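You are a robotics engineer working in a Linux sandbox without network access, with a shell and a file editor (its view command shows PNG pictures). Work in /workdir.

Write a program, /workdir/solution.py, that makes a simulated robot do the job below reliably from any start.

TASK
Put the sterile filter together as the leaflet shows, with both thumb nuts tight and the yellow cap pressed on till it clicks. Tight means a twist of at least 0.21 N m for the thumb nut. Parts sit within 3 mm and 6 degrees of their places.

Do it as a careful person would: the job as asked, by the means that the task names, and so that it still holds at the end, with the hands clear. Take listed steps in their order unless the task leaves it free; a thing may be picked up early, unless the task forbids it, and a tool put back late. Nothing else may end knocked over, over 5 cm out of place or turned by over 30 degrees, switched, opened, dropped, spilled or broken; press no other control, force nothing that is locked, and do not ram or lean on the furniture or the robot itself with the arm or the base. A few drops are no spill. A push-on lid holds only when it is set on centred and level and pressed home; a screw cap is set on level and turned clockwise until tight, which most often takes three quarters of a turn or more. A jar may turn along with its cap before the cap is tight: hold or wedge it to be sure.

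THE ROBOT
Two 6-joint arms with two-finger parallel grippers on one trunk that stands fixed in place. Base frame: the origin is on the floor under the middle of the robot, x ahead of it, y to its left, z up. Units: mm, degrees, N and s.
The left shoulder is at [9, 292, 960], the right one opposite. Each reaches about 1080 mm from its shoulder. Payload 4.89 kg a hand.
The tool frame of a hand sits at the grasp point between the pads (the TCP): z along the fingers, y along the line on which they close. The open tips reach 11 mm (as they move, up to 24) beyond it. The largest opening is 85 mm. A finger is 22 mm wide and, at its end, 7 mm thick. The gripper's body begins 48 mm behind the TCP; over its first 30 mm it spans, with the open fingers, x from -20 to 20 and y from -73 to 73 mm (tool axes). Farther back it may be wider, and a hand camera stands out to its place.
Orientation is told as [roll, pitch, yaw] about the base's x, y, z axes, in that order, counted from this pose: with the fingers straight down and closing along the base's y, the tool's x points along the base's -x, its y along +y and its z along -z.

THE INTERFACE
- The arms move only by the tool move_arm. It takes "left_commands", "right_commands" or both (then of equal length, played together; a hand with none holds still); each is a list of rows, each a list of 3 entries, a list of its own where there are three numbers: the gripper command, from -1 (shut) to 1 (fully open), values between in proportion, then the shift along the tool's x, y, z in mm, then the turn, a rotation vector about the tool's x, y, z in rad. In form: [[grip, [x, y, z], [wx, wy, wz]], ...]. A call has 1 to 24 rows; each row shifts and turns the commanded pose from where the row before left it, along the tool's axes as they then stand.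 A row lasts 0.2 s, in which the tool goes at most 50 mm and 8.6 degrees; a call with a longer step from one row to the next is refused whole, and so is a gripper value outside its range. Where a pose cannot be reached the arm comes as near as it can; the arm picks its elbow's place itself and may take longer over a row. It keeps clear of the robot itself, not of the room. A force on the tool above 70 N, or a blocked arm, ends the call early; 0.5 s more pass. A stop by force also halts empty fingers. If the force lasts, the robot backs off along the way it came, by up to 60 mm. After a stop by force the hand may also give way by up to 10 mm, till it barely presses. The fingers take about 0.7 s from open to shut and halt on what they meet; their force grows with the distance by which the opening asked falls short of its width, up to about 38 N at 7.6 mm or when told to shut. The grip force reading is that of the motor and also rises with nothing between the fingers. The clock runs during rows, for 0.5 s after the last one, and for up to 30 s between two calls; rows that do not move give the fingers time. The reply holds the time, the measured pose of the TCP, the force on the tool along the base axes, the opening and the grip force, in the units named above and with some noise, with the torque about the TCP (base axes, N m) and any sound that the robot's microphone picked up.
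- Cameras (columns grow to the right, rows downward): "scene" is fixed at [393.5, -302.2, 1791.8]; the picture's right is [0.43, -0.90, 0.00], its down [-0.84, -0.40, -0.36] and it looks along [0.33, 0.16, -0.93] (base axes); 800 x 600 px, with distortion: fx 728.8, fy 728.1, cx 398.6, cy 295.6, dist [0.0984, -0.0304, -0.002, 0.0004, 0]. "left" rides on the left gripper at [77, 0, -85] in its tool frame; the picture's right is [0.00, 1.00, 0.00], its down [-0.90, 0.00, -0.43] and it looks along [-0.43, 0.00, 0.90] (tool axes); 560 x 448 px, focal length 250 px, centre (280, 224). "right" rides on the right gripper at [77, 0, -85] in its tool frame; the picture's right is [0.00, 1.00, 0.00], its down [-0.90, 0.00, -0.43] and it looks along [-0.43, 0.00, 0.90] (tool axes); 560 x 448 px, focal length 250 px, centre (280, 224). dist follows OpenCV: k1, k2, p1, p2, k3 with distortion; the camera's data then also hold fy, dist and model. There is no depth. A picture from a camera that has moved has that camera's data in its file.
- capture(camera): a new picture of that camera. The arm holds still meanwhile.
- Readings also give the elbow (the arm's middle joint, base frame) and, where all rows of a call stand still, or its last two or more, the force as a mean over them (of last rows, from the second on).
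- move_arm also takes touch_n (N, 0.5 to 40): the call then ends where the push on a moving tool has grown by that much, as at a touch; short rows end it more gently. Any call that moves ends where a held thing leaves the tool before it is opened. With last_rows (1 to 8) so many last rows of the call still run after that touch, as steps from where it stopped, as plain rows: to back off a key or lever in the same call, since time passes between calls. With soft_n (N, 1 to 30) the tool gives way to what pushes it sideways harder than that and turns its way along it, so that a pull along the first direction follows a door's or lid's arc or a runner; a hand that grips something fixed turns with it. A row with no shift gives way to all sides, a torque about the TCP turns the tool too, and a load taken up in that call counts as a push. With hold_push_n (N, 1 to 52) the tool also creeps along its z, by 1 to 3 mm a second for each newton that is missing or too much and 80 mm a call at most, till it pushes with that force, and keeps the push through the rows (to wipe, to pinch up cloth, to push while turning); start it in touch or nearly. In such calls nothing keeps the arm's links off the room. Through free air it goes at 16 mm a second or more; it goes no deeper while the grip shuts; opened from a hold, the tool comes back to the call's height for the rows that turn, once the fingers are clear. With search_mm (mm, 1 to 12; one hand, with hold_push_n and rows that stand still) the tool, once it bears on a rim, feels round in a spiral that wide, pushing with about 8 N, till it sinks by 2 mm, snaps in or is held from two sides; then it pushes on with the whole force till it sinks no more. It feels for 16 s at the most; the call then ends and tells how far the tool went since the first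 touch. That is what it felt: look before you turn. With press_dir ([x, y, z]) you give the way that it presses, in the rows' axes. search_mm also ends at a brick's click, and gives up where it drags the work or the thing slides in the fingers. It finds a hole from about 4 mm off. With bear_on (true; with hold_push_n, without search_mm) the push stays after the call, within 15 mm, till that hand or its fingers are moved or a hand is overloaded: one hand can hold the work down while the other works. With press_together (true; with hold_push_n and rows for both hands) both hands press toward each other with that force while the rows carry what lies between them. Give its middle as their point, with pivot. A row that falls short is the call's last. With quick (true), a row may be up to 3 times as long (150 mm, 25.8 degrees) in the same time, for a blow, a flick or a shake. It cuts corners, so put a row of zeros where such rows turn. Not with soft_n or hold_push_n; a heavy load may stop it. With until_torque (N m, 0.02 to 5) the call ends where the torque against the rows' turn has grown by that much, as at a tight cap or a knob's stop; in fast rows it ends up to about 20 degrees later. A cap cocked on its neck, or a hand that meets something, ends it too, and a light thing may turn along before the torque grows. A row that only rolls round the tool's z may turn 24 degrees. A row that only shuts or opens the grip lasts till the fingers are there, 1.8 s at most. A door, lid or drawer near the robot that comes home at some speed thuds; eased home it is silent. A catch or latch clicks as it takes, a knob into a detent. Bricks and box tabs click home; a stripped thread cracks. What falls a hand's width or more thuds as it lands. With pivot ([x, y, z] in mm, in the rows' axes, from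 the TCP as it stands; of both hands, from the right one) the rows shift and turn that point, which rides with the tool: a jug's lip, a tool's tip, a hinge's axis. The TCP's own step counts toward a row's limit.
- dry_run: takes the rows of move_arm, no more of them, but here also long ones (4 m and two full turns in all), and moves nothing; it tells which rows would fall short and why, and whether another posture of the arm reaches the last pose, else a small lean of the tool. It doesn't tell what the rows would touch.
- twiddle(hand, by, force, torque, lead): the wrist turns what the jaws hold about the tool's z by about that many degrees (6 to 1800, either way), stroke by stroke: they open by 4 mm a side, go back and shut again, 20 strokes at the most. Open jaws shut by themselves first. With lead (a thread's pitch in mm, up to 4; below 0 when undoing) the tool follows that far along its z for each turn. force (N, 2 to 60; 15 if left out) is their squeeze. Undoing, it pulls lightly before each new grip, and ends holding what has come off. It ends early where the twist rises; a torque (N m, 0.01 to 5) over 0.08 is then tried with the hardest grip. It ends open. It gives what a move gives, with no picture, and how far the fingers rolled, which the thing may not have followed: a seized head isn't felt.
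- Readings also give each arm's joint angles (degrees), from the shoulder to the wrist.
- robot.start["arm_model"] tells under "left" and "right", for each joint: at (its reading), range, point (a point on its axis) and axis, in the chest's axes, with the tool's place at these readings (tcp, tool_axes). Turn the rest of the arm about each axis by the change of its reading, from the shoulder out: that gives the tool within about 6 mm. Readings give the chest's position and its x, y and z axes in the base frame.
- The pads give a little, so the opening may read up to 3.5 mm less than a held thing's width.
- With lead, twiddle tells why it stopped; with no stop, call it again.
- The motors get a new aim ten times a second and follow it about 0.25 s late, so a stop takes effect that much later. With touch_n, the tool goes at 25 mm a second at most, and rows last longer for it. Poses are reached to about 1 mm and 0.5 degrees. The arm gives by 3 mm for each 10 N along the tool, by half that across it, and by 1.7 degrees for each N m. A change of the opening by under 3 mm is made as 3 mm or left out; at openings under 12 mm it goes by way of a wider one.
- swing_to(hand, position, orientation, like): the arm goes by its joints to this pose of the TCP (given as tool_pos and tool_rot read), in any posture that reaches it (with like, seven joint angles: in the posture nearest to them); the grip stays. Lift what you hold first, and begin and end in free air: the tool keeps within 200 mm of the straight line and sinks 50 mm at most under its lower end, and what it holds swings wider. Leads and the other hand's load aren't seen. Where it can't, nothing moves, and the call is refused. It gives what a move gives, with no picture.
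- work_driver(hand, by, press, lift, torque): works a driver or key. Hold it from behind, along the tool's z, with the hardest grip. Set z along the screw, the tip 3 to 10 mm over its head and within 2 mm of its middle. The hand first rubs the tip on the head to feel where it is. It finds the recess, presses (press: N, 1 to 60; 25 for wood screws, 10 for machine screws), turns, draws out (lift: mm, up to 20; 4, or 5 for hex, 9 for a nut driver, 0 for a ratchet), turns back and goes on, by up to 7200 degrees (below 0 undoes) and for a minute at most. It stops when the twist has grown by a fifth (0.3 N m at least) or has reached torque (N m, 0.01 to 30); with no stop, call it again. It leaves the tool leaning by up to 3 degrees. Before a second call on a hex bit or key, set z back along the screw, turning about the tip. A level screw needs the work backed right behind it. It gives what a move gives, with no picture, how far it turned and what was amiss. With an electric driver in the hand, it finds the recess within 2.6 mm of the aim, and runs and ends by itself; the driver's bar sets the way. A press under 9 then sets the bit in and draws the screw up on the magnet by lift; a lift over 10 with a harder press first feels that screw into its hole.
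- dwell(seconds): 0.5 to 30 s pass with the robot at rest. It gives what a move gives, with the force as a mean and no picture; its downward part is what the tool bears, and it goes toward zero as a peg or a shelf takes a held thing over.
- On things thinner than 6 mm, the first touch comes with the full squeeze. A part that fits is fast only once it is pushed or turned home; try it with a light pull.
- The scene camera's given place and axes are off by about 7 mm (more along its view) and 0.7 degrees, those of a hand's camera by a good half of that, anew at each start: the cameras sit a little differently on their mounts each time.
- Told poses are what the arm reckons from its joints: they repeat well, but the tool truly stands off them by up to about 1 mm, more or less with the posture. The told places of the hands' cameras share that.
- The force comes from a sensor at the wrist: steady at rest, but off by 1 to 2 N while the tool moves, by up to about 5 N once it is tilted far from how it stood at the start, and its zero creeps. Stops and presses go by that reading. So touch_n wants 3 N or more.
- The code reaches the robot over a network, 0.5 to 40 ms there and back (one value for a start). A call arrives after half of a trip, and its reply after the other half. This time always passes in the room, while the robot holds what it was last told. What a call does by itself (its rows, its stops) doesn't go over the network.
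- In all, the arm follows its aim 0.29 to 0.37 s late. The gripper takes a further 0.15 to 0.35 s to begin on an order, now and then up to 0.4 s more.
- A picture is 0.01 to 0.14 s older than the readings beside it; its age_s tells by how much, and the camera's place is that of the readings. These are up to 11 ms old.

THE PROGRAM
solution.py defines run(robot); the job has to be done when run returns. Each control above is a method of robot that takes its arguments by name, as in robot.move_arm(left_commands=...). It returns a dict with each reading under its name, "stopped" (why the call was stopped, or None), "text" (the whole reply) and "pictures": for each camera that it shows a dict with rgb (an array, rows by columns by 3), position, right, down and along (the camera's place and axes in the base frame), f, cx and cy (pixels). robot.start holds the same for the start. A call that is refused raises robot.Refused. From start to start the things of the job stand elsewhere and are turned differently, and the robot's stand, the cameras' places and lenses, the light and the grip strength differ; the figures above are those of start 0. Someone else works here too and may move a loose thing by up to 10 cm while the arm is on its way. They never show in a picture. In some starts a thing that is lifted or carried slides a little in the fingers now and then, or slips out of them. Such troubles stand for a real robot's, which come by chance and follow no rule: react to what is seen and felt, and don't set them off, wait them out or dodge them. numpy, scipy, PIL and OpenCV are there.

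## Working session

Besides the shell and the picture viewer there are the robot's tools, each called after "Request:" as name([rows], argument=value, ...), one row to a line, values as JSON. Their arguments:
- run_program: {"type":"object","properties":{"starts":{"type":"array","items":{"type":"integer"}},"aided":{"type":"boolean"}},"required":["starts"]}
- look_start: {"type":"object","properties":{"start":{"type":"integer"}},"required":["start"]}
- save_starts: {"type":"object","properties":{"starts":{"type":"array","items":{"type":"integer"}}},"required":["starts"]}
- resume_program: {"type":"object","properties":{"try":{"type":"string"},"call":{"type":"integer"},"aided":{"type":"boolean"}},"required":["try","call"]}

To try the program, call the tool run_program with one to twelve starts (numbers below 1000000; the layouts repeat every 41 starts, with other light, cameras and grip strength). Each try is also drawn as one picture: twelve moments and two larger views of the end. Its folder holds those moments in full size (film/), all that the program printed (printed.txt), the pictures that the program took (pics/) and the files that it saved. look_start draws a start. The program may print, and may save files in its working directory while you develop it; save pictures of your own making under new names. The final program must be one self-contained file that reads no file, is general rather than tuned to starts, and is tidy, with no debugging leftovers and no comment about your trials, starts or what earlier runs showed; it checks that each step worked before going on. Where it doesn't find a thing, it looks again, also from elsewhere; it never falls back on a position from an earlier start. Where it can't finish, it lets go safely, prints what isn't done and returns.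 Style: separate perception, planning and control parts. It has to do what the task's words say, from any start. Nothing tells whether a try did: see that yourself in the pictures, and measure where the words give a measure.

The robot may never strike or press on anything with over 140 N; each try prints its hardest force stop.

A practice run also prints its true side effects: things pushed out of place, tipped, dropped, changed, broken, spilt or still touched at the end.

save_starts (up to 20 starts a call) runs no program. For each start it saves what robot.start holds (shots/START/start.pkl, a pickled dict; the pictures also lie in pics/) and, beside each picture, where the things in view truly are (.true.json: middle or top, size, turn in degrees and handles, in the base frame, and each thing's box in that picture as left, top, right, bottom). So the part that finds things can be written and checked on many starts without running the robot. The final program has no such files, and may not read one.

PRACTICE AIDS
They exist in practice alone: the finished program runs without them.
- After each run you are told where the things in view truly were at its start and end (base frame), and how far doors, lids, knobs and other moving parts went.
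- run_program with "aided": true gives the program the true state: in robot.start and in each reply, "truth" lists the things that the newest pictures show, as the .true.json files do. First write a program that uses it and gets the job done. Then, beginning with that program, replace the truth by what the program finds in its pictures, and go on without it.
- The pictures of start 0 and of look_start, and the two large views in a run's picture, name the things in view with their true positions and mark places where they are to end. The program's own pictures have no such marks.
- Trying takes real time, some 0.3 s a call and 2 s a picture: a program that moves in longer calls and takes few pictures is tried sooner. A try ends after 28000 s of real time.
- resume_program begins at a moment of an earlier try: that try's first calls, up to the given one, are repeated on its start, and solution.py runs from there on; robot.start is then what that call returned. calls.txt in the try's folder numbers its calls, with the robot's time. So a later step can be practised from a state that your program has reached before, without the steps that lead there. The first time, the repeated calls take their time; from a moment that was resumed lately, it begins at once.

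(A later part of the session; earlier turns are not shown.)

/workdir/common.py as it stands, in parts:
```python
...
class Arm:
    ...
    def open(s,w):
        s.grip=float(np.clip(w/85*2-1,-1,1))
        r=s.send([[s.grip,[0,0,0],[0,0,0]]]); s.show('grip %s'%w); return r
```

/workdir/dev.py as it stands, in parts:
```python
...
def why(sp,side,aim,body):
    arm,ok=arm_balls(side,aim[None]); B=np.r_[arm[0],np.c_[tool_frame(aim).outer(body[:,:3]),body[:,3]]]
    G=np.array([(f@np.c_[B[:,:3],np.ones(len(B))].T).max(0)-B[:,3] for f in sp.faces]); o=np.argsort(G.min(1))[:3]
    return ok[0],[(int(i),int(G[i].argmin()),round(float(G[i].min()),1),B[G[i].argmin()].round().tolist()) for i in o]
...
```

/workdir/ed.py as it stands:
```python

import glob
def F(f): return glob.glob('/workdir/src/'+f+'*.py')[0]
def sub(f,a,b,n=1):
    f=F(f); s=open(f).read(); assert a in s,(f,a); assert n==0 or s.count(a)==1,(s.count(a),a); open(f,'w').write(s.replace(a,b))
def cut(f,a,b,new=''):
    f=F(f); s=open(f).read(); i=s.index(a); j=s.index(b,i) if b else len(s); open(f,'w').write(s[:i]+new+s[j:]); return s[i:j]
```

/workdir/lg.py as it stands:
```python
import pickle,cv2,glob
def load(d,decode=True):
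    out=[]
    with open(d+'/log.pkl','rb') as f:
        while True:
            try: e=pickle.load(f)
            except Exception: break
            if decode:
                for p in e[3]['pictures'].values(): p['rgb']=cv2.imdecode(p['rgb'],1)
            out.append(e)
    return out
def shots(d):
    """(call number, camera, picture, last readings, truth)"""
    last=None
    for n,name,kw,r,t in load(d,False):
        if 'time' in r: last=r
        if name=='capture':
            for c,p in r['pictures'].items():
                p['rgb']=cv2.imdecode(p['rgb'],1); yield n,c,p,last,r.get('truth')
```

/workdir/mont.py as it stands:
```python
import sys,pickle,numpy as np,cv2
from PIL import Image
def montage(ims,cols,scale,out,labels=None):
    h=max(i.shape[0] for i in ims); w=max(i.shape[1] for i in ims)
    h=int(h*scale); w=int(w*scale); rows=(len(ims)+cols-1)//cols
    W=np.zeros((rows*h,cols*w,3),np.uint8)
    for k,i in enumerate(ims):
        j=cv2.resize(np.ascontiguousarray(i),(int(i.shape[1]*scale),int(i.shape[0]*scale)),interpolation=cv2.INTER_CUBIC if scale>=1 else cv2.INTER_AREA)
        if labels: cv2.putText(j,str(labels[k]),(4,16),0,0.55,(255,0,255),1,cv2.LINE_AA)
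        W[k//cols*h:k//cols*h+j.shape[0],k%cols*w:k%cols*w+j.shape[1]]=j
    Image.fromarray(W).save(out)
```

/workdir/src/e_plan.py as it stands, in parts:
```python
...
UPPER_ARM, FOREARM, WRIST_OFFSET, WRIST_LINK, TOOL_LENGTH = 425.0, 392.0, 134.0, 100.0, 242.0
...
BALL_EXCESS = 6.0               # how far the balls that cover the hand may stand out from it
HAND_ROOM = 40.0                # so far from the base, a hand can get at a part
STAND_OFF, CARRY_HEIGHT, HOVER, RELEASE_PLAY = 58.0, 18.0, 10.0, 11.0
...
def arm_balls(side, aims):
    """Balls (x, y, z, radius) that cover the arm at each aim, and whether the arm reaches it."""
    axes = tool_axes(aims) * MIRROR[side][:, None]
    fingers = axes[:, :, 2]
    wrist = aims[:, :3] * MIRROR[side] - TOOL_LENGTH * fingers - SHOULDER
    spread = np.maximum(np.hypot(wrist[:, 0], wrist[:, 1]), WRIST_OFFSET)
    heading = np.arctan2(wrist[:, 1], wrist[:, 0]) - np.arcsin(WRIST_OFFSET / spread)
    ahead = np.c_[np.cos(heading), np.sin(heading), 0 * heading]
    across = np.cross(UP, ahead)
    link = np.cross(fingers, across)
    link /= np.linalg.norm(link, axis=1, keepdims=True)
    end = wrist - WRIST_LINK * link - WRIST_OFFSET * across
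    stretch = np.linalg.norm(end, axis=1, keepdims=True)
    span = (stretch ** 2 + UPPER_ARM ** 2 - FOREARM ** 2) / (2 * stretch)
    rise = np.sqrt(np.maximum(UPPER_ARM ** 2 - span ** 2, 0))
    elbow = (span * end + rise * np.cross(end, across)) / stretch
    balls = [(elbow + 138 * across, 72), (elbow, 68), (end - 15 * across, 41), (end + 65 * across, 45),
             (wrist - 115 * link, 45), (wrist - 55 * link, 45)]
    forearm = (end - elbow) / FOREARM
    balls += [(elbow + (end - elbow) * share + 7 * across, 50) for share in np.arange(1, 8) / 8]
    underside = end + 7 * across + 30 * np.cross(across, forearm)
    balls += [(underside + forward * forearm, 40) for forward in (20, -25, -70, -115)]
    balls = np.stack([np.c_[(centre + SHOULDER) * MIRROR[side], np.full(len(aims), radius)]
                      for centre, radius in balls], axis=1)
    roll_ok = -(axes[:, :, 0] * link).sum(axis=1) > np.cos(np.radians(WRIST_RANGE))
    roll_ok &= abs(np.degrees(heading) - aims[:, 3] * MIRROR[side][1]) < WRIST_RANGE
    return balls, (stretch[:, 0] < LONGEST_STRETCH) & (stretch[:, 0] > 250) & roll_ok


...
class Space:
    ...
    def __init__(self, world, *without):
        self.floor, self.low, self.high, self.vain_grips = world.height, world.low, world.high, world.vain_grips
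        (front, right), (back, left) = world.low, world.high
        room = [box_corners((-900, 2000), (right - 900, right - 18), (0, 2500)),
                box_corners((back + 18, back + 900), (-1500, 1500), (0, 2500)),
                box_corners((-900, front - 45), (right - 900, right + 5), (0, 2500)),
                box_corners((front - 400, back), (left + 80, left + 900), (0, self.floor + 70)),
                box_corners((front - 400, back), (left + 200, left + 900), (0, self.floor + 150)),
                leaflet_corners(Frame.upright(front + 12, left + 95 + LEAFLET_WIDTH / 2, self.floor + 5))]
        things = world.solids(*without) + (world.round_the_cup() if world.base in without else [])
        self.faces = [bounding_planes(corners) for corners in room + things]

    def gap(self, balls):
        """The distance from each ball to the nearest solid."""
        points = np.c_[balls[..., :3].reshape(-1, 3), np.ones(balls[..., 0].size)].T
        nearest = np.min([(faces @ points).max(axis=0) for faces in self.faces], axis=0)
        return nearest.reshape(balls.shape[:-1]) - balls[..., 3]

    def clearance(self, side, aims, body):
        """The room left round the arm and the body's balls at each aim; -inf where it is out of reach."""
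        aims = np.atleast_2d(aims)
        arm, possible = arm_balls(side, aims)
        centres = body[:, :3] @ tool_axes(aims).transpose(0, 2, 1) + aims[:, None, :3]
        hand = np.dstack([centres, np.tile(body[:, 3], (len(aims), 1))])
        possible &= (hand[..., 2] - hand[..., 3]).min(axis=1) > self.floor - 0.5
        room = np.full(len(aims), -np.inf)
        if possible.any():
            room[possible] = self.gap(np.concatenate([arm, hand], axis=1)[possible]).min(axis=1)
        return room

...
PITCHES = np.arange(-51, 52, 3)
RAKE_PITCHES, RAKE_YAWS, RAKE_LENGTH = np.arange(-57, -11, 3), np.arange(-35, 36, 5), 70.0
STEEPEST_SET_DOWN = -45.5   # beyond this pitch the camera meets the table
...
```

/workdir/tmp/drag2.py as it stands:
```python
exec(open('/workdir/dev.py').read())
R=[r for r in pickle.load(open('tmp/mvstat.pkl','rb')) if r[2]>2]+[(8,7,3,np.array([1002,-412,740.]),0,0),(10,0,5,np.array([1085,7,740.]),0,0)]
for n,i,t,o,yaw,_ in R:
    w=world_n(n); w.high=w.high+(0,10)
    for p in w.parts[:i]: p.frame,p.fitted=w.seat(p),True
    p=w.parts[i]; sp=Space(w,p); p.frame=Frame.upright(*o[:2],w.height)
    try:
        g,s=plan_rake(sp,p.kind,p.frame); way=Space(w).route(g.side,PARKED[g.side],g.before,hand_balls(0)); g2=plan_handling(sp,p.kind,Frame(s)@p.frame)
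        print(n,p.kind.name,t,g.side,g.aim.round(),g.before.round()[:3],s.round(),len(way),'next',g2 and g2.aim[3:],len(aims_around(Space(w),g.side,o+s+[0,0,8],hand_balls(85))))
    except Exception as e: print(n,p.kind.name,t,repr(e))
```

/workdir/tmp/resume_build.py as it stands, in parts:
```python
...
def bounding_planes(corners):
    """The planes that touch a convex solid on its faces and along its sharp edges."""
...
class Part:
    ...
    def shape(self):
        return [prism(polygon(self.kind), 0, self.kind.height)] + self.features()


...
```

```bash
cd /workdir; export OMP_NUM_THREADS=1 OPENBLAS_NUM_THREADS=1; grep -n "\.faces\|\.gap(" src/*.py; cat > tmp/e.py <<'P'
from ed import *
sub('e','''    forearm = (end - elbow) / FOREARM
''','')
sub('e','''    underside = end + 7 * across + 30 * np.cross(across, forearm)
    balls += [(underside + forward * forearm, 40) for forward in (20, -25, -70, -115)]
''','')
sub('e','''HAND_ROOM = 40.0 ''','''ARM_MARGIN = 35.0               # the extra room between the arm's links and the things on the table
HAND_ROOM = 40.0 ''')
sub('e','''        self.faces = [bounding_planes(corners) for corners in room + things]

    def gap(self, balls):
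        """The distance from each ball to the nearest solid."""
        points = np.c_[balls[..., :3].reshape(-1, 3), np.ones(balls[..., 0].size)].T
        nearest = np.min([(faces @ points).max(axis=0) for faces in self.faces], axis=0)
        return nearest.reshape(balls.shape[:-1]) - balls[..., 3]
''','''        self.room, self.things = list(map(bounding_planes, room)), list(map(bounding_planes, things))

    def gap(self, balls, round_things=0.0):
        """The distance from each ball to the nearest solid, with the things on the table grown by a margin."""
        points = np.c_[balls[..., :3].reshape(-1, 3), np.ones(balls[..., 0].size)].T
        distances = [(faces @ points).max(axis=0) for faces in self.room]
        distances += [(faces @ points).max(axis=0) - round_things for faces in self.things]
        return np.min(distances, axis=0).reshape(balls.shape[:-1]) - balls[..., 3]
''')
sub('e','''            room[possible] = self.gap(np.concatenate([arm, hand], axis=1)[possible]).min(axis=1)
''','''            arm_room = self.gap(arm[possible], ARM_MARGIN).min(axis=1)
            arm_room -= BALL_EXCESS * (arm_room < 0)    # unlike the hand's, the arm's balls have nothing to spare
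            room[possible] = np.minimum(arm_room, self.gap(hand[possible]).min(axis=1))
''')
sub('e','np.arange(-57, -11, 3)','np.arange(-51, -11, 3)')
P
python3 -c "exec(open('tmp/e.py').read())"; sed -i 's/for f in sp.faces/for f in sp.room+sp.things/' dev.py; python3 tmp/drag2.py; (time python3 tmp/fake.py 0 2 1) 2>&1 | cut -c1-200
```

```text
src/e_plan.py:113:        self.faces = [bounding_planes(corners) for corners in room + things]
src/e_plan.py:118:        nearest = np.min([(faces @ points).max(axis=0) for faces in self.faces], axis=0)
src/e_plan.py:130:            room[possible] = self.gap(np.concatenate([arm, hand], axis=1)[possible]).min(axis=1)
src/e_plan.py:430:        if on_table and space.gap(rim).min() > room and depth_outside(BASE, base.inner(rim[:, :3])).min() > keep_off:
3 thumb nut 4 Hopeless('the thumb nut lies where no hand can get at it')
7 barrel 5 left [1059.   60.  821.  -15.  -51.] [1059.   60.  879.] [-70.   0.   0.] 2 next None 1
8 membrane ring 4 left [1029.   89.  781.  -10.  -42.] [1029.   89.  839.] [-70.   0.   0.] 2 next [-25. -15.] 2
9 thumb nut 3 right [1076. -541.  783.   -5.  -45.] [1076. -541.  841.] [-70.   0.   0.] 1 next [-15. -33.] 2
10 support disc 5 Hopeless('the support disc lies where no hand can get at it')
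10 support disc 5 Hopeless('the support disc lies where no hand can get at it')
10 support disc 5 Hopeless('the support disc lies where no hand can get at it')
10 support disc 5 Hopeless('the support disc lies where no hand can get at it')
12 thumb nut 3 right [1020. -463.  783.  -15.  -45.] [1020. -463.  841.] [-66.  24.   0.] 2 next [-25. -18.] 3
14 thumb nut 4 Hopeless('the thumb nut lies where no hand can get at it')
15 barrel 4 left [1022.   61.  821.   15.  -51.] [1022.   61.  879.] [-66. -24.   0.] 2 next [  0. -33.] 2
15 barrel 3 left [1015.   26.  821.    5.  -51.] [970.  22. 857.] [-70.   0.   0.] 2 next [  5. -24.] 2
16 thumb nut 3 right [ 968. -464.  783.    5.  -45.] [ 968. -464.  841.] [-70.   0.   0.] 1 next [80.  0.] 5
24 thumb nut 4 Hopeless('the thumb nut lies where no hand can get at it')
24 thumb nut 3 right [1007. -413.  782.    0.  -51.] [1007. -413.  840.] [-66.  24.   0.] 2 next [60.  0.] 5
26 barrel 4 left [1029.  115.  821.   20.  -51.] [1029.  115.  879.] [-70.   0.   0.] 2 next [ 30. -27.] 2
26 barrel 4 left [1037.   96.  822.   15.  -48.] [1037.   96.  880.] [-70.   0.   0.] 2 next [ 25. -30.] 2
8 cap 3 right [ 995. -412.  785.    0.  -48.] [ 995. -412.  843.] [-66.  24.   0.] 2 next [20.  0.] 5
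10 support disc 5 Hopeless('the support disc lies where no hand can get at it')
0/0 ['nut>671,-312'] 9s ['F:barrel', 'F:seal', 'LOADROUTE', 'F:cap']
1/0 ['barrel>845,73'] 8s ['F:ring', 'F:barrel', 'F:nut', 'F:nut']
2/0 ['cap>836,-389'] 5s ['F:plate']
3/0 ['plate>738,-260'] 6s ['F:barrel', 'F:nut', 'LOADROUTE', 'F:nut']
4/0 ['ring>749,-91'] 6s ['F:nut']
5/0 ['nut>828,-343'] 7s ['F:disc', 'F:barrel', 'F:seal']
6/0 ['seal>760,-81'] 6s ['F:barrel', 'F:plate']
7/0 ['barrel>1001,139'] 7s ['F:ring', 'F:barrel', 'F:nut']
8/0 ['disc>848,118'] 12s ['F:disc', 'F:ring', 'F:barrel']
9/0 ['plate>789,-352'] 8s ['F:disc', 'F:nut', 'F:nut']
10/0 ['barrel>759,177'] 10s ['F:disc', 'F:barrel', 'F:nut', 'F:nut', 'F:cap']
11/0 ['nut>761,-484'] 8s ['F:barrel', 'F:nut']
12/0 ['cap>736,-393'] 10s ['F:plate', 'base', 'F:disc', 'F:seal', 'F:nut', 'EDGE cap 26 z786']
13/0 ['plate>646,-168'] 8s ['F:ring', 'F:seal']
14/0 ['nut>1000,-573'] 6s ['F:disc', 'F:nut']
15/0 ['nut>788,-427'] 7s ['F:disc', 'F:barrel', 'F:cap']
16/0 ['plate>700,-310'] 6s []
17/0 ['nut>789,-314'] 6s ['F:disc', 'F:cap']
18/0 ['disc>871,11'] 7s ['F:disc', 'F:nut', 'F:cap']
19/0 ['cap>701,-342'] 7s ['F:nut']
20/0 ['barrel>758,125'] 6s ['F:seal', 'F:nut']
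21/0 ['disc>816,92'] 7s ['F:disc', 'F:barrel', 'F:seal', 'EDGE  nut 22 z785']
22/0 ['cap>720,-389'] 7s ['F:plate', 'base', 'F:disc', 'F:nut', 'F:nut', 'EDGE cap 10 z786']
23/0 ['nut>909,-510'] 7s ['F:ring', 'F:nut']
24/0 ['plate>703,-44'] 8s ['F:disc', 'F:ring', 'F:cap']
25/0 ['nut>743,-388'] 11s ['F:plate', 'base', 'F:disc', 'F:barrel', 'F:nut', 'EDGE  nut 33 z785']
26/0 ['nut>814,-389'] 6s ['F:ring', 'F:barrel', 'F:seal']
27/0 ['cap>660,-435'] 8s ['F:seal', 'F:cap']
28/0 ['barrel>771,142'] 8s ['F:barrel', 'F:nut', 'F:cap']
29/0 ['cap>607,-367'] 6s ['F:seal']
0/1 ['nut>752,-396'] 8s ['F:barrel', 'F:seal', 'F:cap']
1/1 ['seal>757,-291'] 7s ['F:ring', 'F:barrel', 'F:nut', 'F:nut']
2/1 ['seal>899,-472'] 5s ['F:plate']
3/1 ['seal>797,-262'] 8s ['F:barrel', 'F:nut', 'LOADROUTE', 'F:nut']
4/1 ['seal>729,-545'] 8s ['F:seal', 'F:nut']
5/1 ['nut>850,-437'] 9s ['F:disc', 'F:barrel', 'F:seal', 'F:nut']
6/1 ['barrel>978,143'] 7s ['F:barrel', 'F:plate']
7/1 ['cap>688,-204'] 7s ['F:ring', 'F:barrel', 'F:nut', 'EDGE cap 28 z786']
8/1 ['disc>885,35'] 13s ['F:disc', 'F:ring', 'F:barrel']
9/1 ['disc>884,-67'] 9s ['F:disc', 'F:nut', 'F:nut']
10/1 ['disc>972,84'] 8s ['F:disc', 'F:nut', 'F:nut', 'F:cap']
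11/1 ['plate>654,-142'] 8s ['F:barrel', 'F:nut']
12/1 ['ring>897,11'] 10s ['F:plate', 'base', 'F:disc', 'F:ring', 'F:seal', 'F:nut']
13/1 ['ring>857,38'] 9s ['F:ring', 'F:seal']
14/1 ['plate>720,-190'] 6s ['F:disc', 'F:nut']
15/1 ['disc>792,35'] 9s ['F:disc', 'F:barrel', 'F:cap']
16/1 ['disc>799,56'] 8s []
17/1 ['barrel>730,56'] 10s ['F:plate', 'base', 'F:disc', 'F:nut', 'F:cap']
18/1 ['nut>697,-488'] 7s ['F:nut', 'F:cap']
19/1 ['ring>690,81'] 8s ['F:nut']
20/1 ['plate>654,-134'] 6s ['F:seal', 'F:nut']
21/1 ['plate>719,-125'] 6s ['F:barrel', 'F:seal', 'EDGE  nut 21 z785']
22/1 ['ring>787,-50'] 8s ['F:plate', 'base', 'F:disc', 'F:nut', 'F:nut']
23/1 ['plate>611,-158'] 6s ['F:ring', 'F:nut']
24/1 ['cap>738,-238'] 10s ['F:disc', 'F:ring', 'F:cap']
25/1 ['seal>934,-259'] 12s ['F:plate', 'base', 'F:disc', 'F:barrel', 'F:nut']
26/1 ['cap>847,-428'] 7s ['F:ring', 'F:barrel', 'F:seal']
27/1 ['ring>758,178'] 8s ['F:ring', 'F:seal', 'F:cap']
28/1 ['nut>784,-507'] 6s ['F:nut', 'F:cap']
29/1 ['cap>687,-276'] 6s ['F:seal', 'F:cap']

real	3m54.588s
user	7m38.531s
sys	0m1.138s
```

```bash
cd /workdir; ./final.sh; cp solution.py bak/final_2330.py; cp -r src bak/src_2330; grep -n -i -E "open\(|pickle|truth|start [0-9]|import os" solution.py
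```

```text
2033 solution.py
once: ['staticmethod', 'isinstance', 'dict', '__matmul__']
```

Request:
run_program(starts=[329,330,331,332,333,334,335,336,337,338,339,340])

```text
start 329: the program ran to its end; ended at 1570 s after 649 calls; force stops 0; side effects: none; picture: runs/049_start329/film.png
truly, at the start (base frame, mm): filter base middle [881.0, -307.0, 813.0], turned -65.0 degrees; porous support disc middle [788.0, 117.0, 747.0], turned 58.0 degrees; membrane ring middle [928.0, -16.0, 747.0], turned -179.0 degrees; filter barrel middle [909.0, 135.0, 767.0], turned -34.0 degrees; stepped seal middle [750.0, -347.0, 747.0], turned -96.0 degrees; head plate middle [784.0, -114.0, 754.0], turned 88.0 degrees; thumb nut middle [909.0, -472.0, 748.0], turned 140.0 degrees; thumb nut middle [785.0, -443.0, 748.0], turned -44.0 degrees; inlet cap middle [750.0, -234.0, 749.0], turned -5.0 degrees; door middle [150.0, -622.0, 999.0], turned to 0.0 degrees (shut 0.0, open 100.0)
truly, at the end (base frame, mm): filter base middle [881.0, -307.0, 813.0], turned -65.0 degrees; membrane ring middle [880.0, -308.0, 795.0], turned 169.0 degrees; filter barrel middle [881.0, -308.0, 824.0], turned -49.0 degrees; stepped seal middle [881.0, -308.0, 855.0], turned -102.0 degrees; head plate middle [880.0, -309.0, 877.0], turned 115.0 degrees; thumb nut middle [854.0, -254.0, 881.0], turned 134.0 degrees; thumb nut middle [905.0, -362.0, 881.0], turned -35.0 degrees; inlet cap middle [880.0, -309.0, 888.0], turned 20.0 degrees; retaining cap middle [490.0, 345.0, 747.0], turned 90.0 degrees; track shoe middle [596.0, 351.0, 768.0], turned -95.0 degrees; star nut middle [510.0, 415.0, 748.0], turned 90.0 degrees; track shoe middle [595.0, 429.0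, 768.0], turned -86.0 degrees; pump drive middle [565.0, 560.0, 811.0], turned -90.0 degrees
truly, parts that move: door turns from 0 (shut) to 100 (open) degrees: 0 at the start, 0 to 0 on the way, 0 at the end
Trying again: the membrane ring could not be gripped
Trying again: the membrane ring could not be stood within reach
The filter is assembled.

start 330: the program ran to its end; ended at 939 s after 340 calls; force stops 0; side effects: none; picture: runs/049_start330/film.png
truly, at the start (base frame, mm): filter base middle [872.0, -210.0, 813.0], turned -90.0 degrees; porous support disc middle [757.0, -225.0, 747.0], turned -133.0 degrees; membrane ring middle [754.0, -106.0, 747.0], turned -41.0 degrees; filter barrel middle [803.0, 85.0, 767.0], turned 101.0 degrees; stepped seal middle [876.0, -422.0, 747.0], turned -30.0 degrees; head plate middle [759.0, -474.0, 754.0], turned 60.0 degrees; thumb nut middle [877.0, -339.0, 748.0], turned 179.0 degrees; thumb nut middle [706.0, -351.0, 748.0], turned 73.0 degrees; inlet cap middle [775.0, -334.0, 749.0], turned 20.0 degrees; track shoe middle [545.0, 301.0, 768.0], turned -95.0 degrees; track shoe middle [544.0, 379.0, 768.0], turned -86.0 degrees; pump leaflet middle [769.0, 510.0, 873.0], turned -90.0 degrees
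truly, at the end (base frame, mm): filter base middle [872.0, -210.0, 813.0], turned -90.0 degrees; porous support disc middle [871.0, -209.0, 787.0], turned -64.0 degrees; membrane ring middle [871.0, -210.0, 795.0], turned -112.0 degrees; filter barrel middle [871.0, -210.0, 824.0], turned 154.0 degrees; stepped seal middle [871.0, -210.0, 855.0], turned -47.0 degrees; head plate middle [871.0, -210.0, 877.0], turned 90.0 degrees; thumb nut middle [870.0, -150.0, 881.0], turned 158.0 degrees; thumb nut middle [870.0, -270.0, 881.0], turned 126.0 degrees; inlet cap middle [871.0, -210.0, 888.0], turned 19.0 degrees; track shoe middle [545.0, 301.0, 768.0], turned -95.0 degrees; pump leaflet middle [769.0, 510.0, 873.0], turned -90.0 degrees
Trying again: the thumb nut has slid in the fingers
The filter is assembled.

start 331: the program ran to its end; ended at 640 s after 264 calls; force stops 0; side effects: none; picture: runs/049_start331/film.png
truly, at the start (base frame, mm): filter base middle [793.0, -59.0, 813.0], turned 93.0 degrees; porous support disc middle [684.0, 170.0, 747.0], turned -17.0 degrees; membrane ring middle [673.0, 27.0, 747.0], turned -32.0 degrees; filter barrel middle [826.0, 77.0, 767.0], turned -170.0 degrees; stepped seal middle [800.0, -337.0, 747.0], turned -72.0 degrees; head plate middle [684.0, -236.0, 754.0], turned 103.0 degrees; thumb nut middle [971.0, -456.0, 748.0], turned -59.0 degrees; thumb nut middle [702.0, -424.0, 748.0], turned 177.0 degrees; inlet cap middle [852.0, -229.0, 749.0], turned -52.0 degrees; track shoe middle [496.0, 351.0, 768.0], turned -95.0 degrees; retaining cap middle [390.0, 345.0, 747.0], turned 90.0 degrees
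truly, at the end (base frame, mm): filter base middle [793.0, -59.0, 813.0], turned 93.0 degrees; porous support disc middle [794.0, -59.0, 787.0], turned -123.0 degrees; membrane ring middle [794.0, -58.0, 795.0], turned -98.0 degrees; filter barrel middle [795.0, -59.0, 824.0], turned 140.0 degrees; stepped seal middle [795.0, -59.0, 855.0], turned -79.0 degrees; head plate middle [795.0, -58.0, 877.0], turned 94.0 degrees; thumb nut middle [971.0, -455.0, 748.0], turned -59.0 degrees; thumb nut middle [798.0, -118.0, 881.0], turned 165.0 degrees; inlet cap middle [852.0, -229.0, 749.0], turned -52.0 degrees; pump leaflet middle [719.0, 560.0, 873.0], turned -90.0 degrees
Trying again: the head plate has slid in the fingers
Trying again: the right hand finds no free way
Trying again: the right hand finds no free way
Trying again: the right hand finds no free way
Trying again: the right hand finds no free way
Trying again: the right hand finds no free way
Trying again: the right hand finds no free way
Trying again: the right hand finds no free way
Trying again: the right hand finds no free way
Trying again: the right hand finds no free way
Trying again: the right hand finds no free way
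Trying again: the right hand finds no free way
Trying again: the right hand finds no free way
Stopped because a step has failed again and again. Not done: thumb nut, thumb nut, cap

start 332: the program ran to its end; ended at 870 s after 313 calls; force stops 0; side effects: none; picture: runs/049_start332/film.png
truly, at the start (base frame, mm): filter base middle [863.0, -289.0, 813.0], turned -95.0 degrees; porous support disc middle [808.0, 25.0, 747.0], turned 104.0 degrees; membrane ring middle [733.0, -174.0, 747.0], turned -176.0 degrees; filter barrel middle [864.0, -78.0, 767.0], turned 152.0 degrees; stepped seal middle [722.0, -477.0, 747.0], turned -171.0 degrees; head plate middle [747.0, -301.0, 754.0], turned -92.0 degrees; thumb nut middle [882.0, -484.0, 748.0], turned 24.0 degrees; thumb nut middle [910.0, -557.0, 748.0], turned -25.0 degrees; inlet cap middle [799.0, -501.0, 749.0], turned 157.0 degrees; track shoe middle [546.0, 251.0, 768.0], turned -95.0 degrees; retaining cap middle [440.0, 245.0, 747.0], turned 90.0 degrees
truly, at the end (base frame, mm): filter base middle [863.0, -289.0, 813.0], turned -95.0 degrees; porous support disc middle [861.0, -290.0, 787.0], turned 29.0 degrees; membrane ring middle [862.0, -290.0, 795.0], turned -112.0 degrees; filter barrel middle [863.0, -289.0, 824.0], turned -173.0 degrees; stepped seal middle [862.0, -289.0, 855.0], turned -166.0 degrees; head plate middle [862.0, -290.0, 877.0], turned -95.0 degrees; thumb nut middle [856.0, -349.0, 881.0], turned 4.0 degrees; thumb nut middle [866.0, -229.0, 881.0], turned -28.0 degrees; inlet cap middle [862.0, -290.0, 888.0], turned 172.0 degrees; track shoe middle [544.0, 329.0, 768.0], turned -86.0 degrees; track shoe middle [546.0, 251.0,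 768.0], turned -95.0 degrees; retaining cap middle [440.0, 245.0, 747.0], turned 90.0 degrees; pump leaflet middle [769.0, 460.0, 873.0], turned -90.0 degrees
The filter is assembled.

start 333: the program ran to its end; ended at 937 s after 324 calls; force stops 0; side effects: none; picture: runs/049_start333/film.png
truly, at the start (base frame, mm): filter base middle [857.0, -196.0, 813.0], turned 88.0 degrees; porous support disc middle [868.0, 36.0, 747.0], turned -36.0 degrees; membrane ring middle [682.0, 89.0, 747.0], turned 70.0 degrees; filter barrel middle [824.0, 133.0, 767.0], turned -109.0 degrees; stepped seal middle [810.0, -465.0, 747.0], turned 127.0 degrees; head plate middle [730.0, -135.0, 754.0], turned -116.0 degrees; thumb nut middle [752.0, -344.0, 748.0], turned -168.0 degrees; thumb nut middle [888.0, -364.0, 748.0], turned 171.0 degrees; inlet cap middle [744.0, -247.0, 749.0], turned -156.0 degrees; track shoe middle [546.0, 351.0, 768.0], turned -95.0 degrees; retaining cap middle [440.0, 345.0, 747.0], turned 90.0 degrees; door middle [100.0, -622.0, 999.0], turned to 0.0 degrees (shut 0.0, open 100.0); track shoe middle [545.0, 429.0, 768.0], turned -86.0 degrees; star nut middle [460.0, 415.0, 748.0], turned 90.0 degrees
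truly, at the end (base frame, mm): filter base middle [860.0, -199.0, 813.0], turned 85.0 degrees; porous support disc middle [862.0, -200.0, 787.0], turned -110.0 degrees; membrane ring middle [863.0, -199.0, 795.0], turned 28.0 degrees; filter barrel middle [863.0, -199.0, 824.0], turned -64.0 degrees; stepped seal middle [862.0, -199.0, 855.0], turned 122.0 degrees; head plate middle [862.0, -199.0, 877.0], turned -95.0 degrees; thumb nut middle [867.0, -139.0, 881.0], turned 130.0 degrees; thumb nut middle [856.0, -259.0, 881.0], turned 149.0 degrees; inlet cap middle [862.0, -199.0, 888.0], turned -162.0 degrees; track shoe middle [546.0, 351.0, 768.0], turned -95.0 degrees; retaining cap middle [440.0, 345.0, 747.0], turned 90.0 degrees; track shoe middle [545.0, 429.0, 768.0], turned -86.0 degrees; star nut middle [460.0, 415.0, 748.0], turned 90.0 degrees; star nut middle [388.0, 415.0, 748.0], turned 90.0 degrees; pump drive middle [515.0, 560.0, 811.0], turned -90.0 degrees; rotor guard middle [388.0, 555.0, 745.0], turned -93.0 degrees
truly, parts that move: door turns from 0 (shut) to 100 (open) degrees: 0 at the start, 0 to 0 on the way, 0 at the end
The filter is assembled.

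start 334: the program ran to its end; ended at 1017 s after 399 calls; force stops 0; side effects: none; picture: runs/049_start334/film.png
truly, at the start (base frame, mm): filter base middle [808.0, -258.0, 813.0], turned -88.0 degrees; porous support disc middle [689.0, -193.0, 747.0], turned 138.0 degrees; membrane ring middle [670.0, 68.0, 747.0], turned 81.0 degrees; filter barrel middle [909.0, 92.0, 767.0], turned 118.0 degrees; stepped seal middle [706.0, -34.0, 747.0], turned 23.0 degrees; head plate middle [667.0, -515.0, 754.0], turned 164.0 degrees; thumb nut middle [719.0, -398.0, 748.0], turned -169.0 degrees; thumb nut middle [778.0, -409.0, 748.0], turned 48.0 degrees; inlet cap middle [833.0, -474.0, 749.0], turned 116.0 degrees; track shoe middle [495.0, 301.0, 768.0], turned -95.0 degrees; track shoe middle [494.0, 379.0, 768.0], turned -86.0 degrees; retaining cap middle [390.0, 295.0, 747.0], turned 90.0 degrees
truly, at the end (base frame, mm): filter base middle [808.0, -258.0, 813.0], turned -88.0 degrees; porous support disc middle [807.0, -258.0, 787.0], turned 70.0 degrees; membrane ring middle [807.0, -258.0, 795.0], turned 3.0 degrees; filter barrel middle [807.0, -258.0, 824.0], turned 68.0 degrees; stepped seal middle [806.0, -258.0, 855.0], turned 12.0 degrees; head plate middle [807.0, -258.0, 877.0], turned -88.0 degrees; thumb nut middle [804.0, -198.0, 881.0], turned 147.0 degrees; thumb nut middle [809.0, -318.0, 881.0], turned 29.0 degrees; inlet cap middle [807.0, -258.0, 888.0], turned 119.0 degrees; track shoe middle [495.0, 301.0, 768.0], turned -95.0 degrees; track shoe middle [494.0, 379.0, 768.0], turned -86.0 degrees; retaining cap middle [390.0, 295.0, 747.0], turned 90.0 degrees; pump leaflet middle [719.0, 510.0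, 873.0], turned -90.0 degrees
Trying again: stopped in row 5 (right hand): the held thing left the tool; the commanded pose is now the measured one
Trying again: the membrane ring could not be gripped
The filter is assembled.

start 335: the program ran to its end; ended at 708 s after 346 calls; force stops 0; side effects: none; picture: runs/049_start335/film.png
truly, at the start (base frame, mm): filter base middle [856.0, -181.0, 813.0], turned -89.0 degrees; porous support disc middle [715.0, 120.0, 747.0], turned 78.0 degrees; membrane ring middle [872.0, 40.0, 747.0], turned -150.0 degrees; filter barrel middle [1000.0, 89.0, 767.0], turned -152.0 degrees; stepped seal middle [862.0, -349.0, 747.0], turned -83.0 degrees; head plate middle [744.0, -52.0, 754.0], turned -84.0 degrees; thumb nut middle [793.0, -419.0, 748.0], turned 120.0 degrees; thumb nut middle [835.0, -515.0, 748.0], turned 111.0 degrees; inlet cap middle [744.0, -222.0, 749.0], turned -180.0 degrees; track shoe middle [545.0, 351.0, 768.0], turned -95.0 degrees; retaining cap middle [440.0, 345.0, 747.0], turned 90.0 degrees; track shoe middle [544.0, 429.0, 768.0], turned -86.0 degrees; star nut middle [460.0, 415.0, 748.0], turned 90.0 degrees; star nut middle [388.0, 415.0, 748.0], turned 90.0 degrees
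truly, at the end (base frame, mm): filter base middle [856.0, -181.0, 813.0], turned -89.0 degrees; porous support disc middle [854.0, -181.0, 787.0], turned 169.0 degrees; membrane ring middle [854.0, -181.0, 795.0], turned 136.0 degrees; filter barrel middle [1074.0, 77.0, 767.0], turned -146.0 degrees; stepped seal middle [862.0, -349.0, 747.0], turned -83.0 degrees; head plate middle [744.0, -52.0, 754.0], turned -84.0 degrees; thumb nut middle [793.0, -419.0, 748.0], turned 120.0 degrees; thumb nut middle [835.0, -515.0, 748.0], turned 111.0 degrees; inlet cap middle [744.0, -222.0, 749.0], turned -180.0 degrees
Trying again: the support disc has slid in the fingers
Trying again: stopped in row 4 (right hand): the held thing left the tool; the commanded pose is now the measured one
Trying again: stopped in row 7 (right hand): the held thing left the tool; the commanded pose is now the measured one
Trying again: the barrel is gone
Stopped because the barrel is not to be found. Not done: barrel, seal, head plate, thumb nut, thumb nut, cap

start 336: the program ran to its end; ended at 884 s after 301 calls; force stops 0; side effects: none; picture: runs/049_start336/film.png
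truly, at the start (base frame, mm): filter base middle [843.0, -165.0, 813.0], turned -93.0 degrees; porous support disc middle [798.0, 75.0, 747.0], turned 134.0 degrees; membrane ring middle [951.0, 110.0, 747.0], turned 42.0 degrees; filter barrel middle [781.0, 158.0, 767.0], turned -89.0 degrees; stepped seal middle [788.0, -368.0, 747.0], turned -130.0 degrees; head plate middle [714.0, -95.0, 754.0], turned -108.0 degrees; thumb nut middle [790.0, -294.0, 748.0], turned 125.0 degrees; thumb nut middle [730.0, -279.0, 748.0], turned -156.0 degrees; inlet cap middle [922.0, -415.0, 749.0], turned -49.0 degrees; track shoe middle [545.0, 351.0, 768.0], turned -95.0 degrees; retaining cap middle [440.0, 345.0, 747.0], turned 90.0 degrees
truly, at the end (base frame, mm): filter base middle [843.0, -165.0, 813.0], turned -92.0 degrees; membrane ring middle [842.0, -164.0, 795.0], turned 113.0 degrees; filter barrel middle [842.0, -164.0, 824.0], turned -131.0 degrees; stepped seal middle [842.0, -164.0, 855.0], turned -83.0 degrees; head plate middle [841.0, -164.0, 877.0], turned -92.0 degrees; thumb nut middle [839.0, -224.0, 881.0], turned 66.0 degrees; thumb nut middle [844.0, -105.0, 881.0], turned 145.0 degrees; inlet cap middle [841.0, -164.0, 888.0], turned -38.0 degrees
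The filter is assembled.

start 337: the program ran to its end; ended at 1011 s after 367 calls; force stops 0; side effects: none; picture: runs/049_start337/film.png
truly, at the start (base frame, mm): filter base middle [895.0, -311.0, 813.0], turned 91.0 degrees; porous support disc middle [937.0, -106.0, 747.0], turned 93.0 degrees; membrane ring middle [806.0, 24.0, 747.0], turned -57.0 degrees; filter barrel middle [776.0, -117.0, 767.0], turned 127.0 degrees; stepped seal middle [938.0, -488.0, 747.0], turned -6.0 degrees; head plate middle [773.0, -296.0, 754.0], turned 91.0 degrees; thumb nut middle [1007.0, -533.0, 748.0], turned 165.0 degrees; thumb nut middle [792.0, -537.0, 748.0], turned -116.0 degrees; inlet cap middle [812.0, -461.0, 749.0], turned -165.0 degrees; track shoe middle [596.0, 251.0, 768.0], turned -95.0 degrees; retaining cap middle [490.0, 245.0, 747.0], turned 90.0 degrees; track shoe middle [594.0, 329.0, 768.0], turned -86.0 degrees; star nut middle [510.0, 315.0, 748.0], turned 90.0 degrees; door middle [150.0, -722.0, 999.0], turned to 0.0 degrees (shut 0.0, open 100.0)
truly, at the end (base frame, mm): filter base middle [895.0, -311.0, 813.0], turned 91.0 degrees; porous support disc middle [896.0, -310.0, 787.0], turned 174.0 degrees; membrane ring middle [897.0, -310.0, 795.0], turned -96.0 degrees; filter barrel middle [896.0, -311.0, 824.0], turned 88.0 degrees; stepped seal middle [895.0, -311.0, 855.0], turned -26.0 degrees; head plate middle [896.0, -310.0, 877.0], turned 91.0 degrees; thumb nut middle [895.0, -251.0, 881.0], turned 107.0 degrees; thumb nut middle [897.0, -371.0, 881.0], turned -146.0 degrees; inlet cap middle [896.0, -310.0, 889.0], turned 177.0 degrees; retaining cap middle [490.0, 245.0, 747.0], turned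 90.0 degrees; track shoe middle [596.0, 251.0, 768.0], turned -95.0 degrees
truly, parts that move: door turns from 0 (shut) to 100 (open) degrees: 0 at the start, 0 to 0 on the way, 0 at the end
Trying again: the support disc could not be gripped
The filter is assembled.

start 338: the program ran to its end; ended at 950 s after 336 calls; force stops 0; side effects: none; picture: runs/049_start338/film.png
truly, at the start (base frame, mm): filter base middle [858.0, -171.0, 813.0], turned -92.0 degrees; porous support disc middle [1032.0, 51.0, 747.0], turned -134.0 degrees; membrane ring middle [745.0, -11.0, 747.0], turned -59.0 degrees; filter barrel middle [760.0, 85.0, 767.0], turned -14.0 degrees; stepped seal middle [854.0, -350.0, 747.0], turned -89.0 degrees; head plate middle [745.0, -162.0, 754.0], turned -85.0 degrees; thumb nut middle [802.0, -434.0, 748.0], turned -60.0 degrees; thumb nut middle [731.0, -446.0, 748.0], turned 84.0 degrees; inlet cap middle [886.0, -498.0, 749.0], turned -80.0 degrees; door middle [100.0, -622.0, 999.0], turned to 0.0 degrees (shut 0.0, open 100.0); track shoe middle [546.0, 351.0, 768.0], turned -95.0 degrees
truly, at the end (base frame, mm): filter base middle [858.0, -171.0, 813.0], turned -92.0 degrees; porous support disc middle [857.0, -170.0, 787.0], turned -160.0 degrees; membrane ring middle [857.0, -171.0, 795.0], turned -130.0 degrees; filter barrel middle [857.0, -170.0, 824.0], turned 24.0 degrees; stepped seal middle [857.0, -170.0, 855.0], turned -101.0 degrees; head plate middle [857.0, -170.0, 877.0], turned -92.0 degrees; thumb nut middle [855.0, -231.0, 881.0], turned -80.0 degrees; thumb nut middle [858.0, -111.0, 881.0], turned 24.0 degrees; inlet cap middle [857.0, -170.0, 888.0], turned -66.0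 degrees
truly, parts that move: door turns from 0 (shut) to 100 (open) degrees: 0 at the start, 0 to 0 on the way, 0 at the end
The filter is assembled.

start 339: the program ran to its end; ended at 839 s after 286 calls; force stops 0; side effects: none; picture: runs/049_start339/film.png
truly, at the start (base frame, mm): filter base middle [767.0, -183.0, 813.0], turned -84.0 degrees; porous support disc middle [774.0, -12.0, 747.0], turned 20.0 degrees; membrane ring middle [607.0, -64.0, 747.0], turned 65.0 degrees; filter barrel middle [809.0, 89.0, 767.0], turned 63.0 degrees; stepped seal middle [694.0, -398.0, 747.0], turned 172.0 degrees; head plate middle [638.0, -196.0, 754.0], turned -81.0 degrees; thumb nut middle [603.0, -364.0, 748.0], turned 113.0 degrees; thumb nut middle [772.0, -540.0, 748.0], turned 30.0 degrees; inlet cap middle [768.0, -397.0, 749.0], turned -81.0 degrees; track shoe middle [445.0, 301.0, 768.0], turned -95.0 degrees; track shoe middle [444.0, 379.0, 768.0], turned -86.0 degrees; retaining cap middle [340.0, 295.0, 747.0], turned 90.0 degrees
truly, at the end (base frame, mm): filter base middle [767.0, -183.0, 813.0], turned -84.0 degrees; porous support disc middle [766.0, -182.0, 787.0], turned 66.0 degrees; membrane ring middle [767.0, -181.0, 795.0], turned 131.0 degrees; filter barrel middle [766.0, -182.0, 824.0], turned 110.0 degrees; stepped seal middle [765.0, -182.0, 855.0], turned 158.0 degrees; head plate middle [766.0, -182.0, 877.0], turned -84.0 degrees; thumb nut middle [772.0, -242.0, 881.0], turned 61.0 degrees; thumb nut middle [759.0, -123.0, 881.0], turned -10.0 degrees; inlet cap middle [766.0, -182.0, 888.0], turned -92.0 degrees; track shoe middle [445.0, 301.0, 768.0], turned -95.0 degrees; retaining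 cap middle [340.0, 295.0, 747.0], turned 90.0 degrees; pump leaflet middle [669.0, 510.0, 873.0], turned -90.0 degrees
The filter is assembled.

start 340: the program ran to its end; ended at 1060 s after 398 calls; force stops 0; side effects: none; picture: runs/049_start340/film.png
truly, at the start (base frame, mm): filter base middle [898.0, -160.0, 813.0], turned -91.0 degrees; porous support disc middle [926.0, 70.0, 747.0], turned -23.0 degrees; membrane ring middle [813.0, 0.0, 747.0], turned 125.0 degrees; filter barrel middle [771.0, 101.0, 767.0], turned 105.0 degrees; stepped seal middle [765.0, -458.0, 747.0], turned -73.0 degrees; head plate middle [787.0, -138.0, 754.0], turned -90.0 degrees; thumb nut middle [978.0, -495.0, 748.0], turned -171.0 degrees; thumb nut middle [882.0, -353.0, 748.0], turned -48.0 degrees; inlet cap middle [783.0, -317.0, 749.0], turned 54.0 degrees; track shoe middle [595.0, 351.0, 768.0], turned -95.0 degrees; retaining cap middle [490.0, 345.0, 747.0], turned 90.0 degrees; track shoe middle [594.0, 429.0, 768.0], turned -86.0 degrees; door middle [150.0, -622.0, 999.0], turned to 0.0 degrees (shut 0.0, open 100.0); star nut middle [510.0, 415.0, 748.0], turned 90.0 degrees
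truly, at the end (base frame, mm): filter base middle [875.0, -167.0, 813.0], turned -92.0 degrees; porous support disc middle [874.0, -166.0, 787.0], turned -95.0 degrees; membrane ring middle [874.0, -167.0, 795.0], turned 53.0 degrees; filter barrel middle [874.0, -167.0, 824.0], turned 153.0 degrees; stepped seal middle [873.0, -167.0, 855.0], turned -49.0 degrees; head plate middle [874.0, -167.0, 877.0], turned -92.0 degrees; thumb nut middle [875.0, -107.0, 881.0], turned 163.0 degrees; thumb nut middle [871.0, -226.0, 881.0], turned -85.0 degrees; inlet cap middle [874.0, -167.0, 888.0], turned 142.0 degrees
truly, parts that move: door turns from 0 (shut) to 100 (open) degrees: 0 at the start, 0 to 0 on the way, 0 at the end
Trying again: the head plate has slid in the fingers
The filter is assembled.
```

View /workdir/runs/049_start331/film.png

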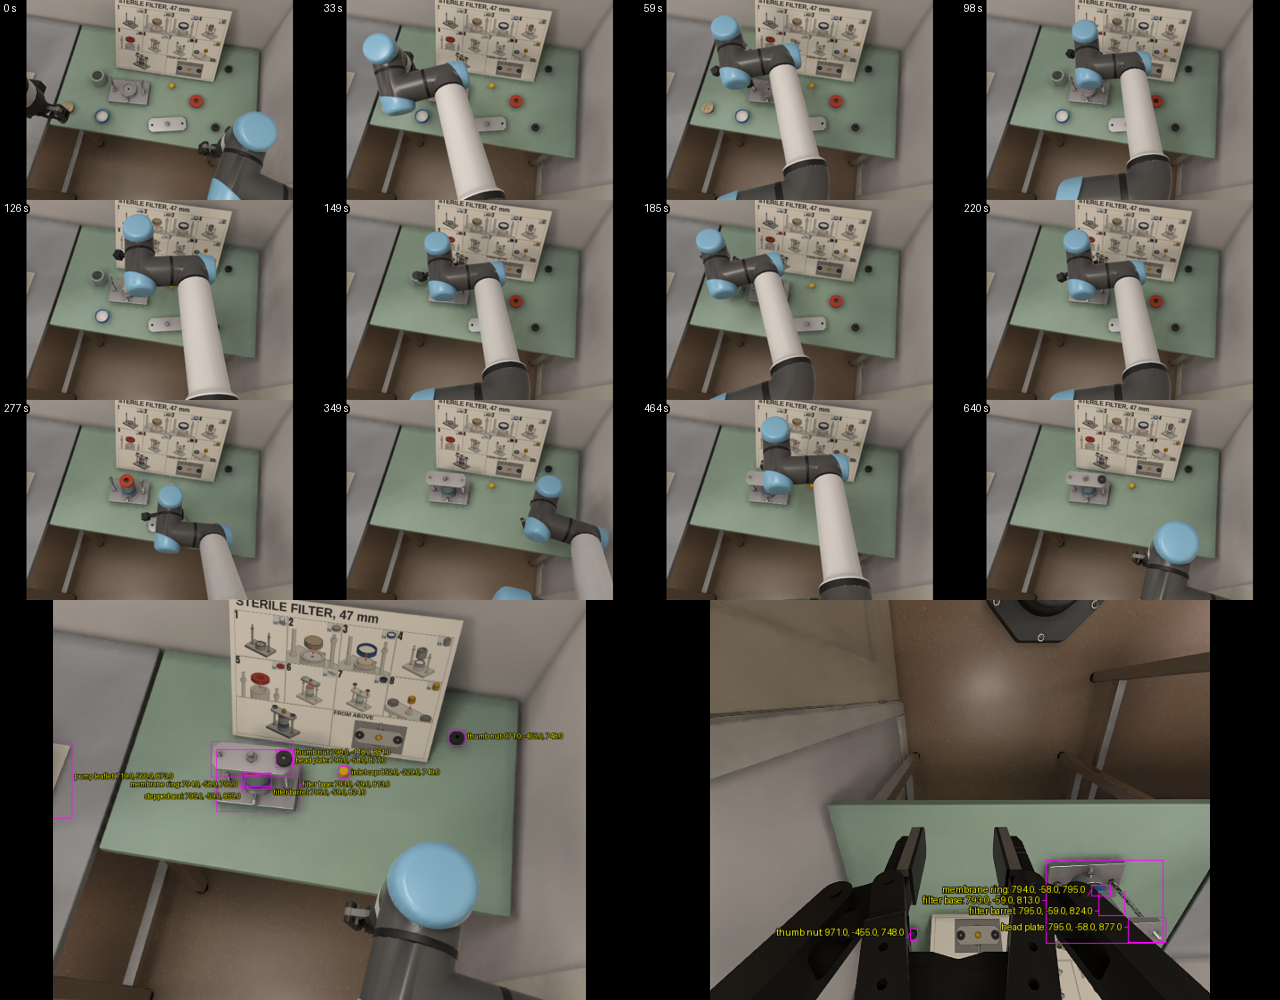

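```bash
cd /workdir; tail -12 runs/049_start331/calls.txt; ls runs/049_start331/pics | tail -6; f=$(ls runs/049_start331/pics/*.json | tail -1); cat $f; ls runs/049_start331; cat tmp/t213.py
```

```text
253 590.8 s move_arm
254 594.1 s move_arm
255 595.7 s move_arm
256 595.7 s capture
257 598.8 s move_arm
258 600.9 s move_arm
259 602.3 s move_arm
260 631.1 s move_arm
261 632.3 s move_arm
262 634.8 s move_arm
263 636.7 s move_arm
264 640.3 s move_arm
288_right.json
288_right.png
290_right.json
290_right.png
294_right.json
294_right.png
{"position": [923.4, -374.6, 895.1], "right": [0.8661, 0.4999, 0.0], "down": [0.4119, -0.7137, 0.5665], "along": [0.2832, -0.4906, -0.8241], "f": 250.0, "cx": 280.0, "cy": 224.0, "age_s": 0.032}calls.txt
film
film.png
pics
printed.txt
solution.py
exec(open('dev.py').read())
for d,i,xy in (('035_start172',7,(1002,-412)),('035_start174',0,(1085,7))):
    r=Run(d); w=r.world(r.ns[-1] if i else r.ns[18]); p=w.parts[i]; p.fitted=False; p.frame=Frame.upright(*xy,w.height); sp=Space(w,p)
    print(d,w.low,w.high,w.leaflet.origin,next(q for l in r.log for q in l[3].get('truth') or [] if q['name']=='filter leaflet'))
    for m in (2.5,-1,-6,-15,-30):
        g=plan_handling(sp,p.kind,p.frame,False,m); print(m,g and (g.side,g.aim,g.opening,why(sp,g.side,g.aim,hand_balls(g.opening))))
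```

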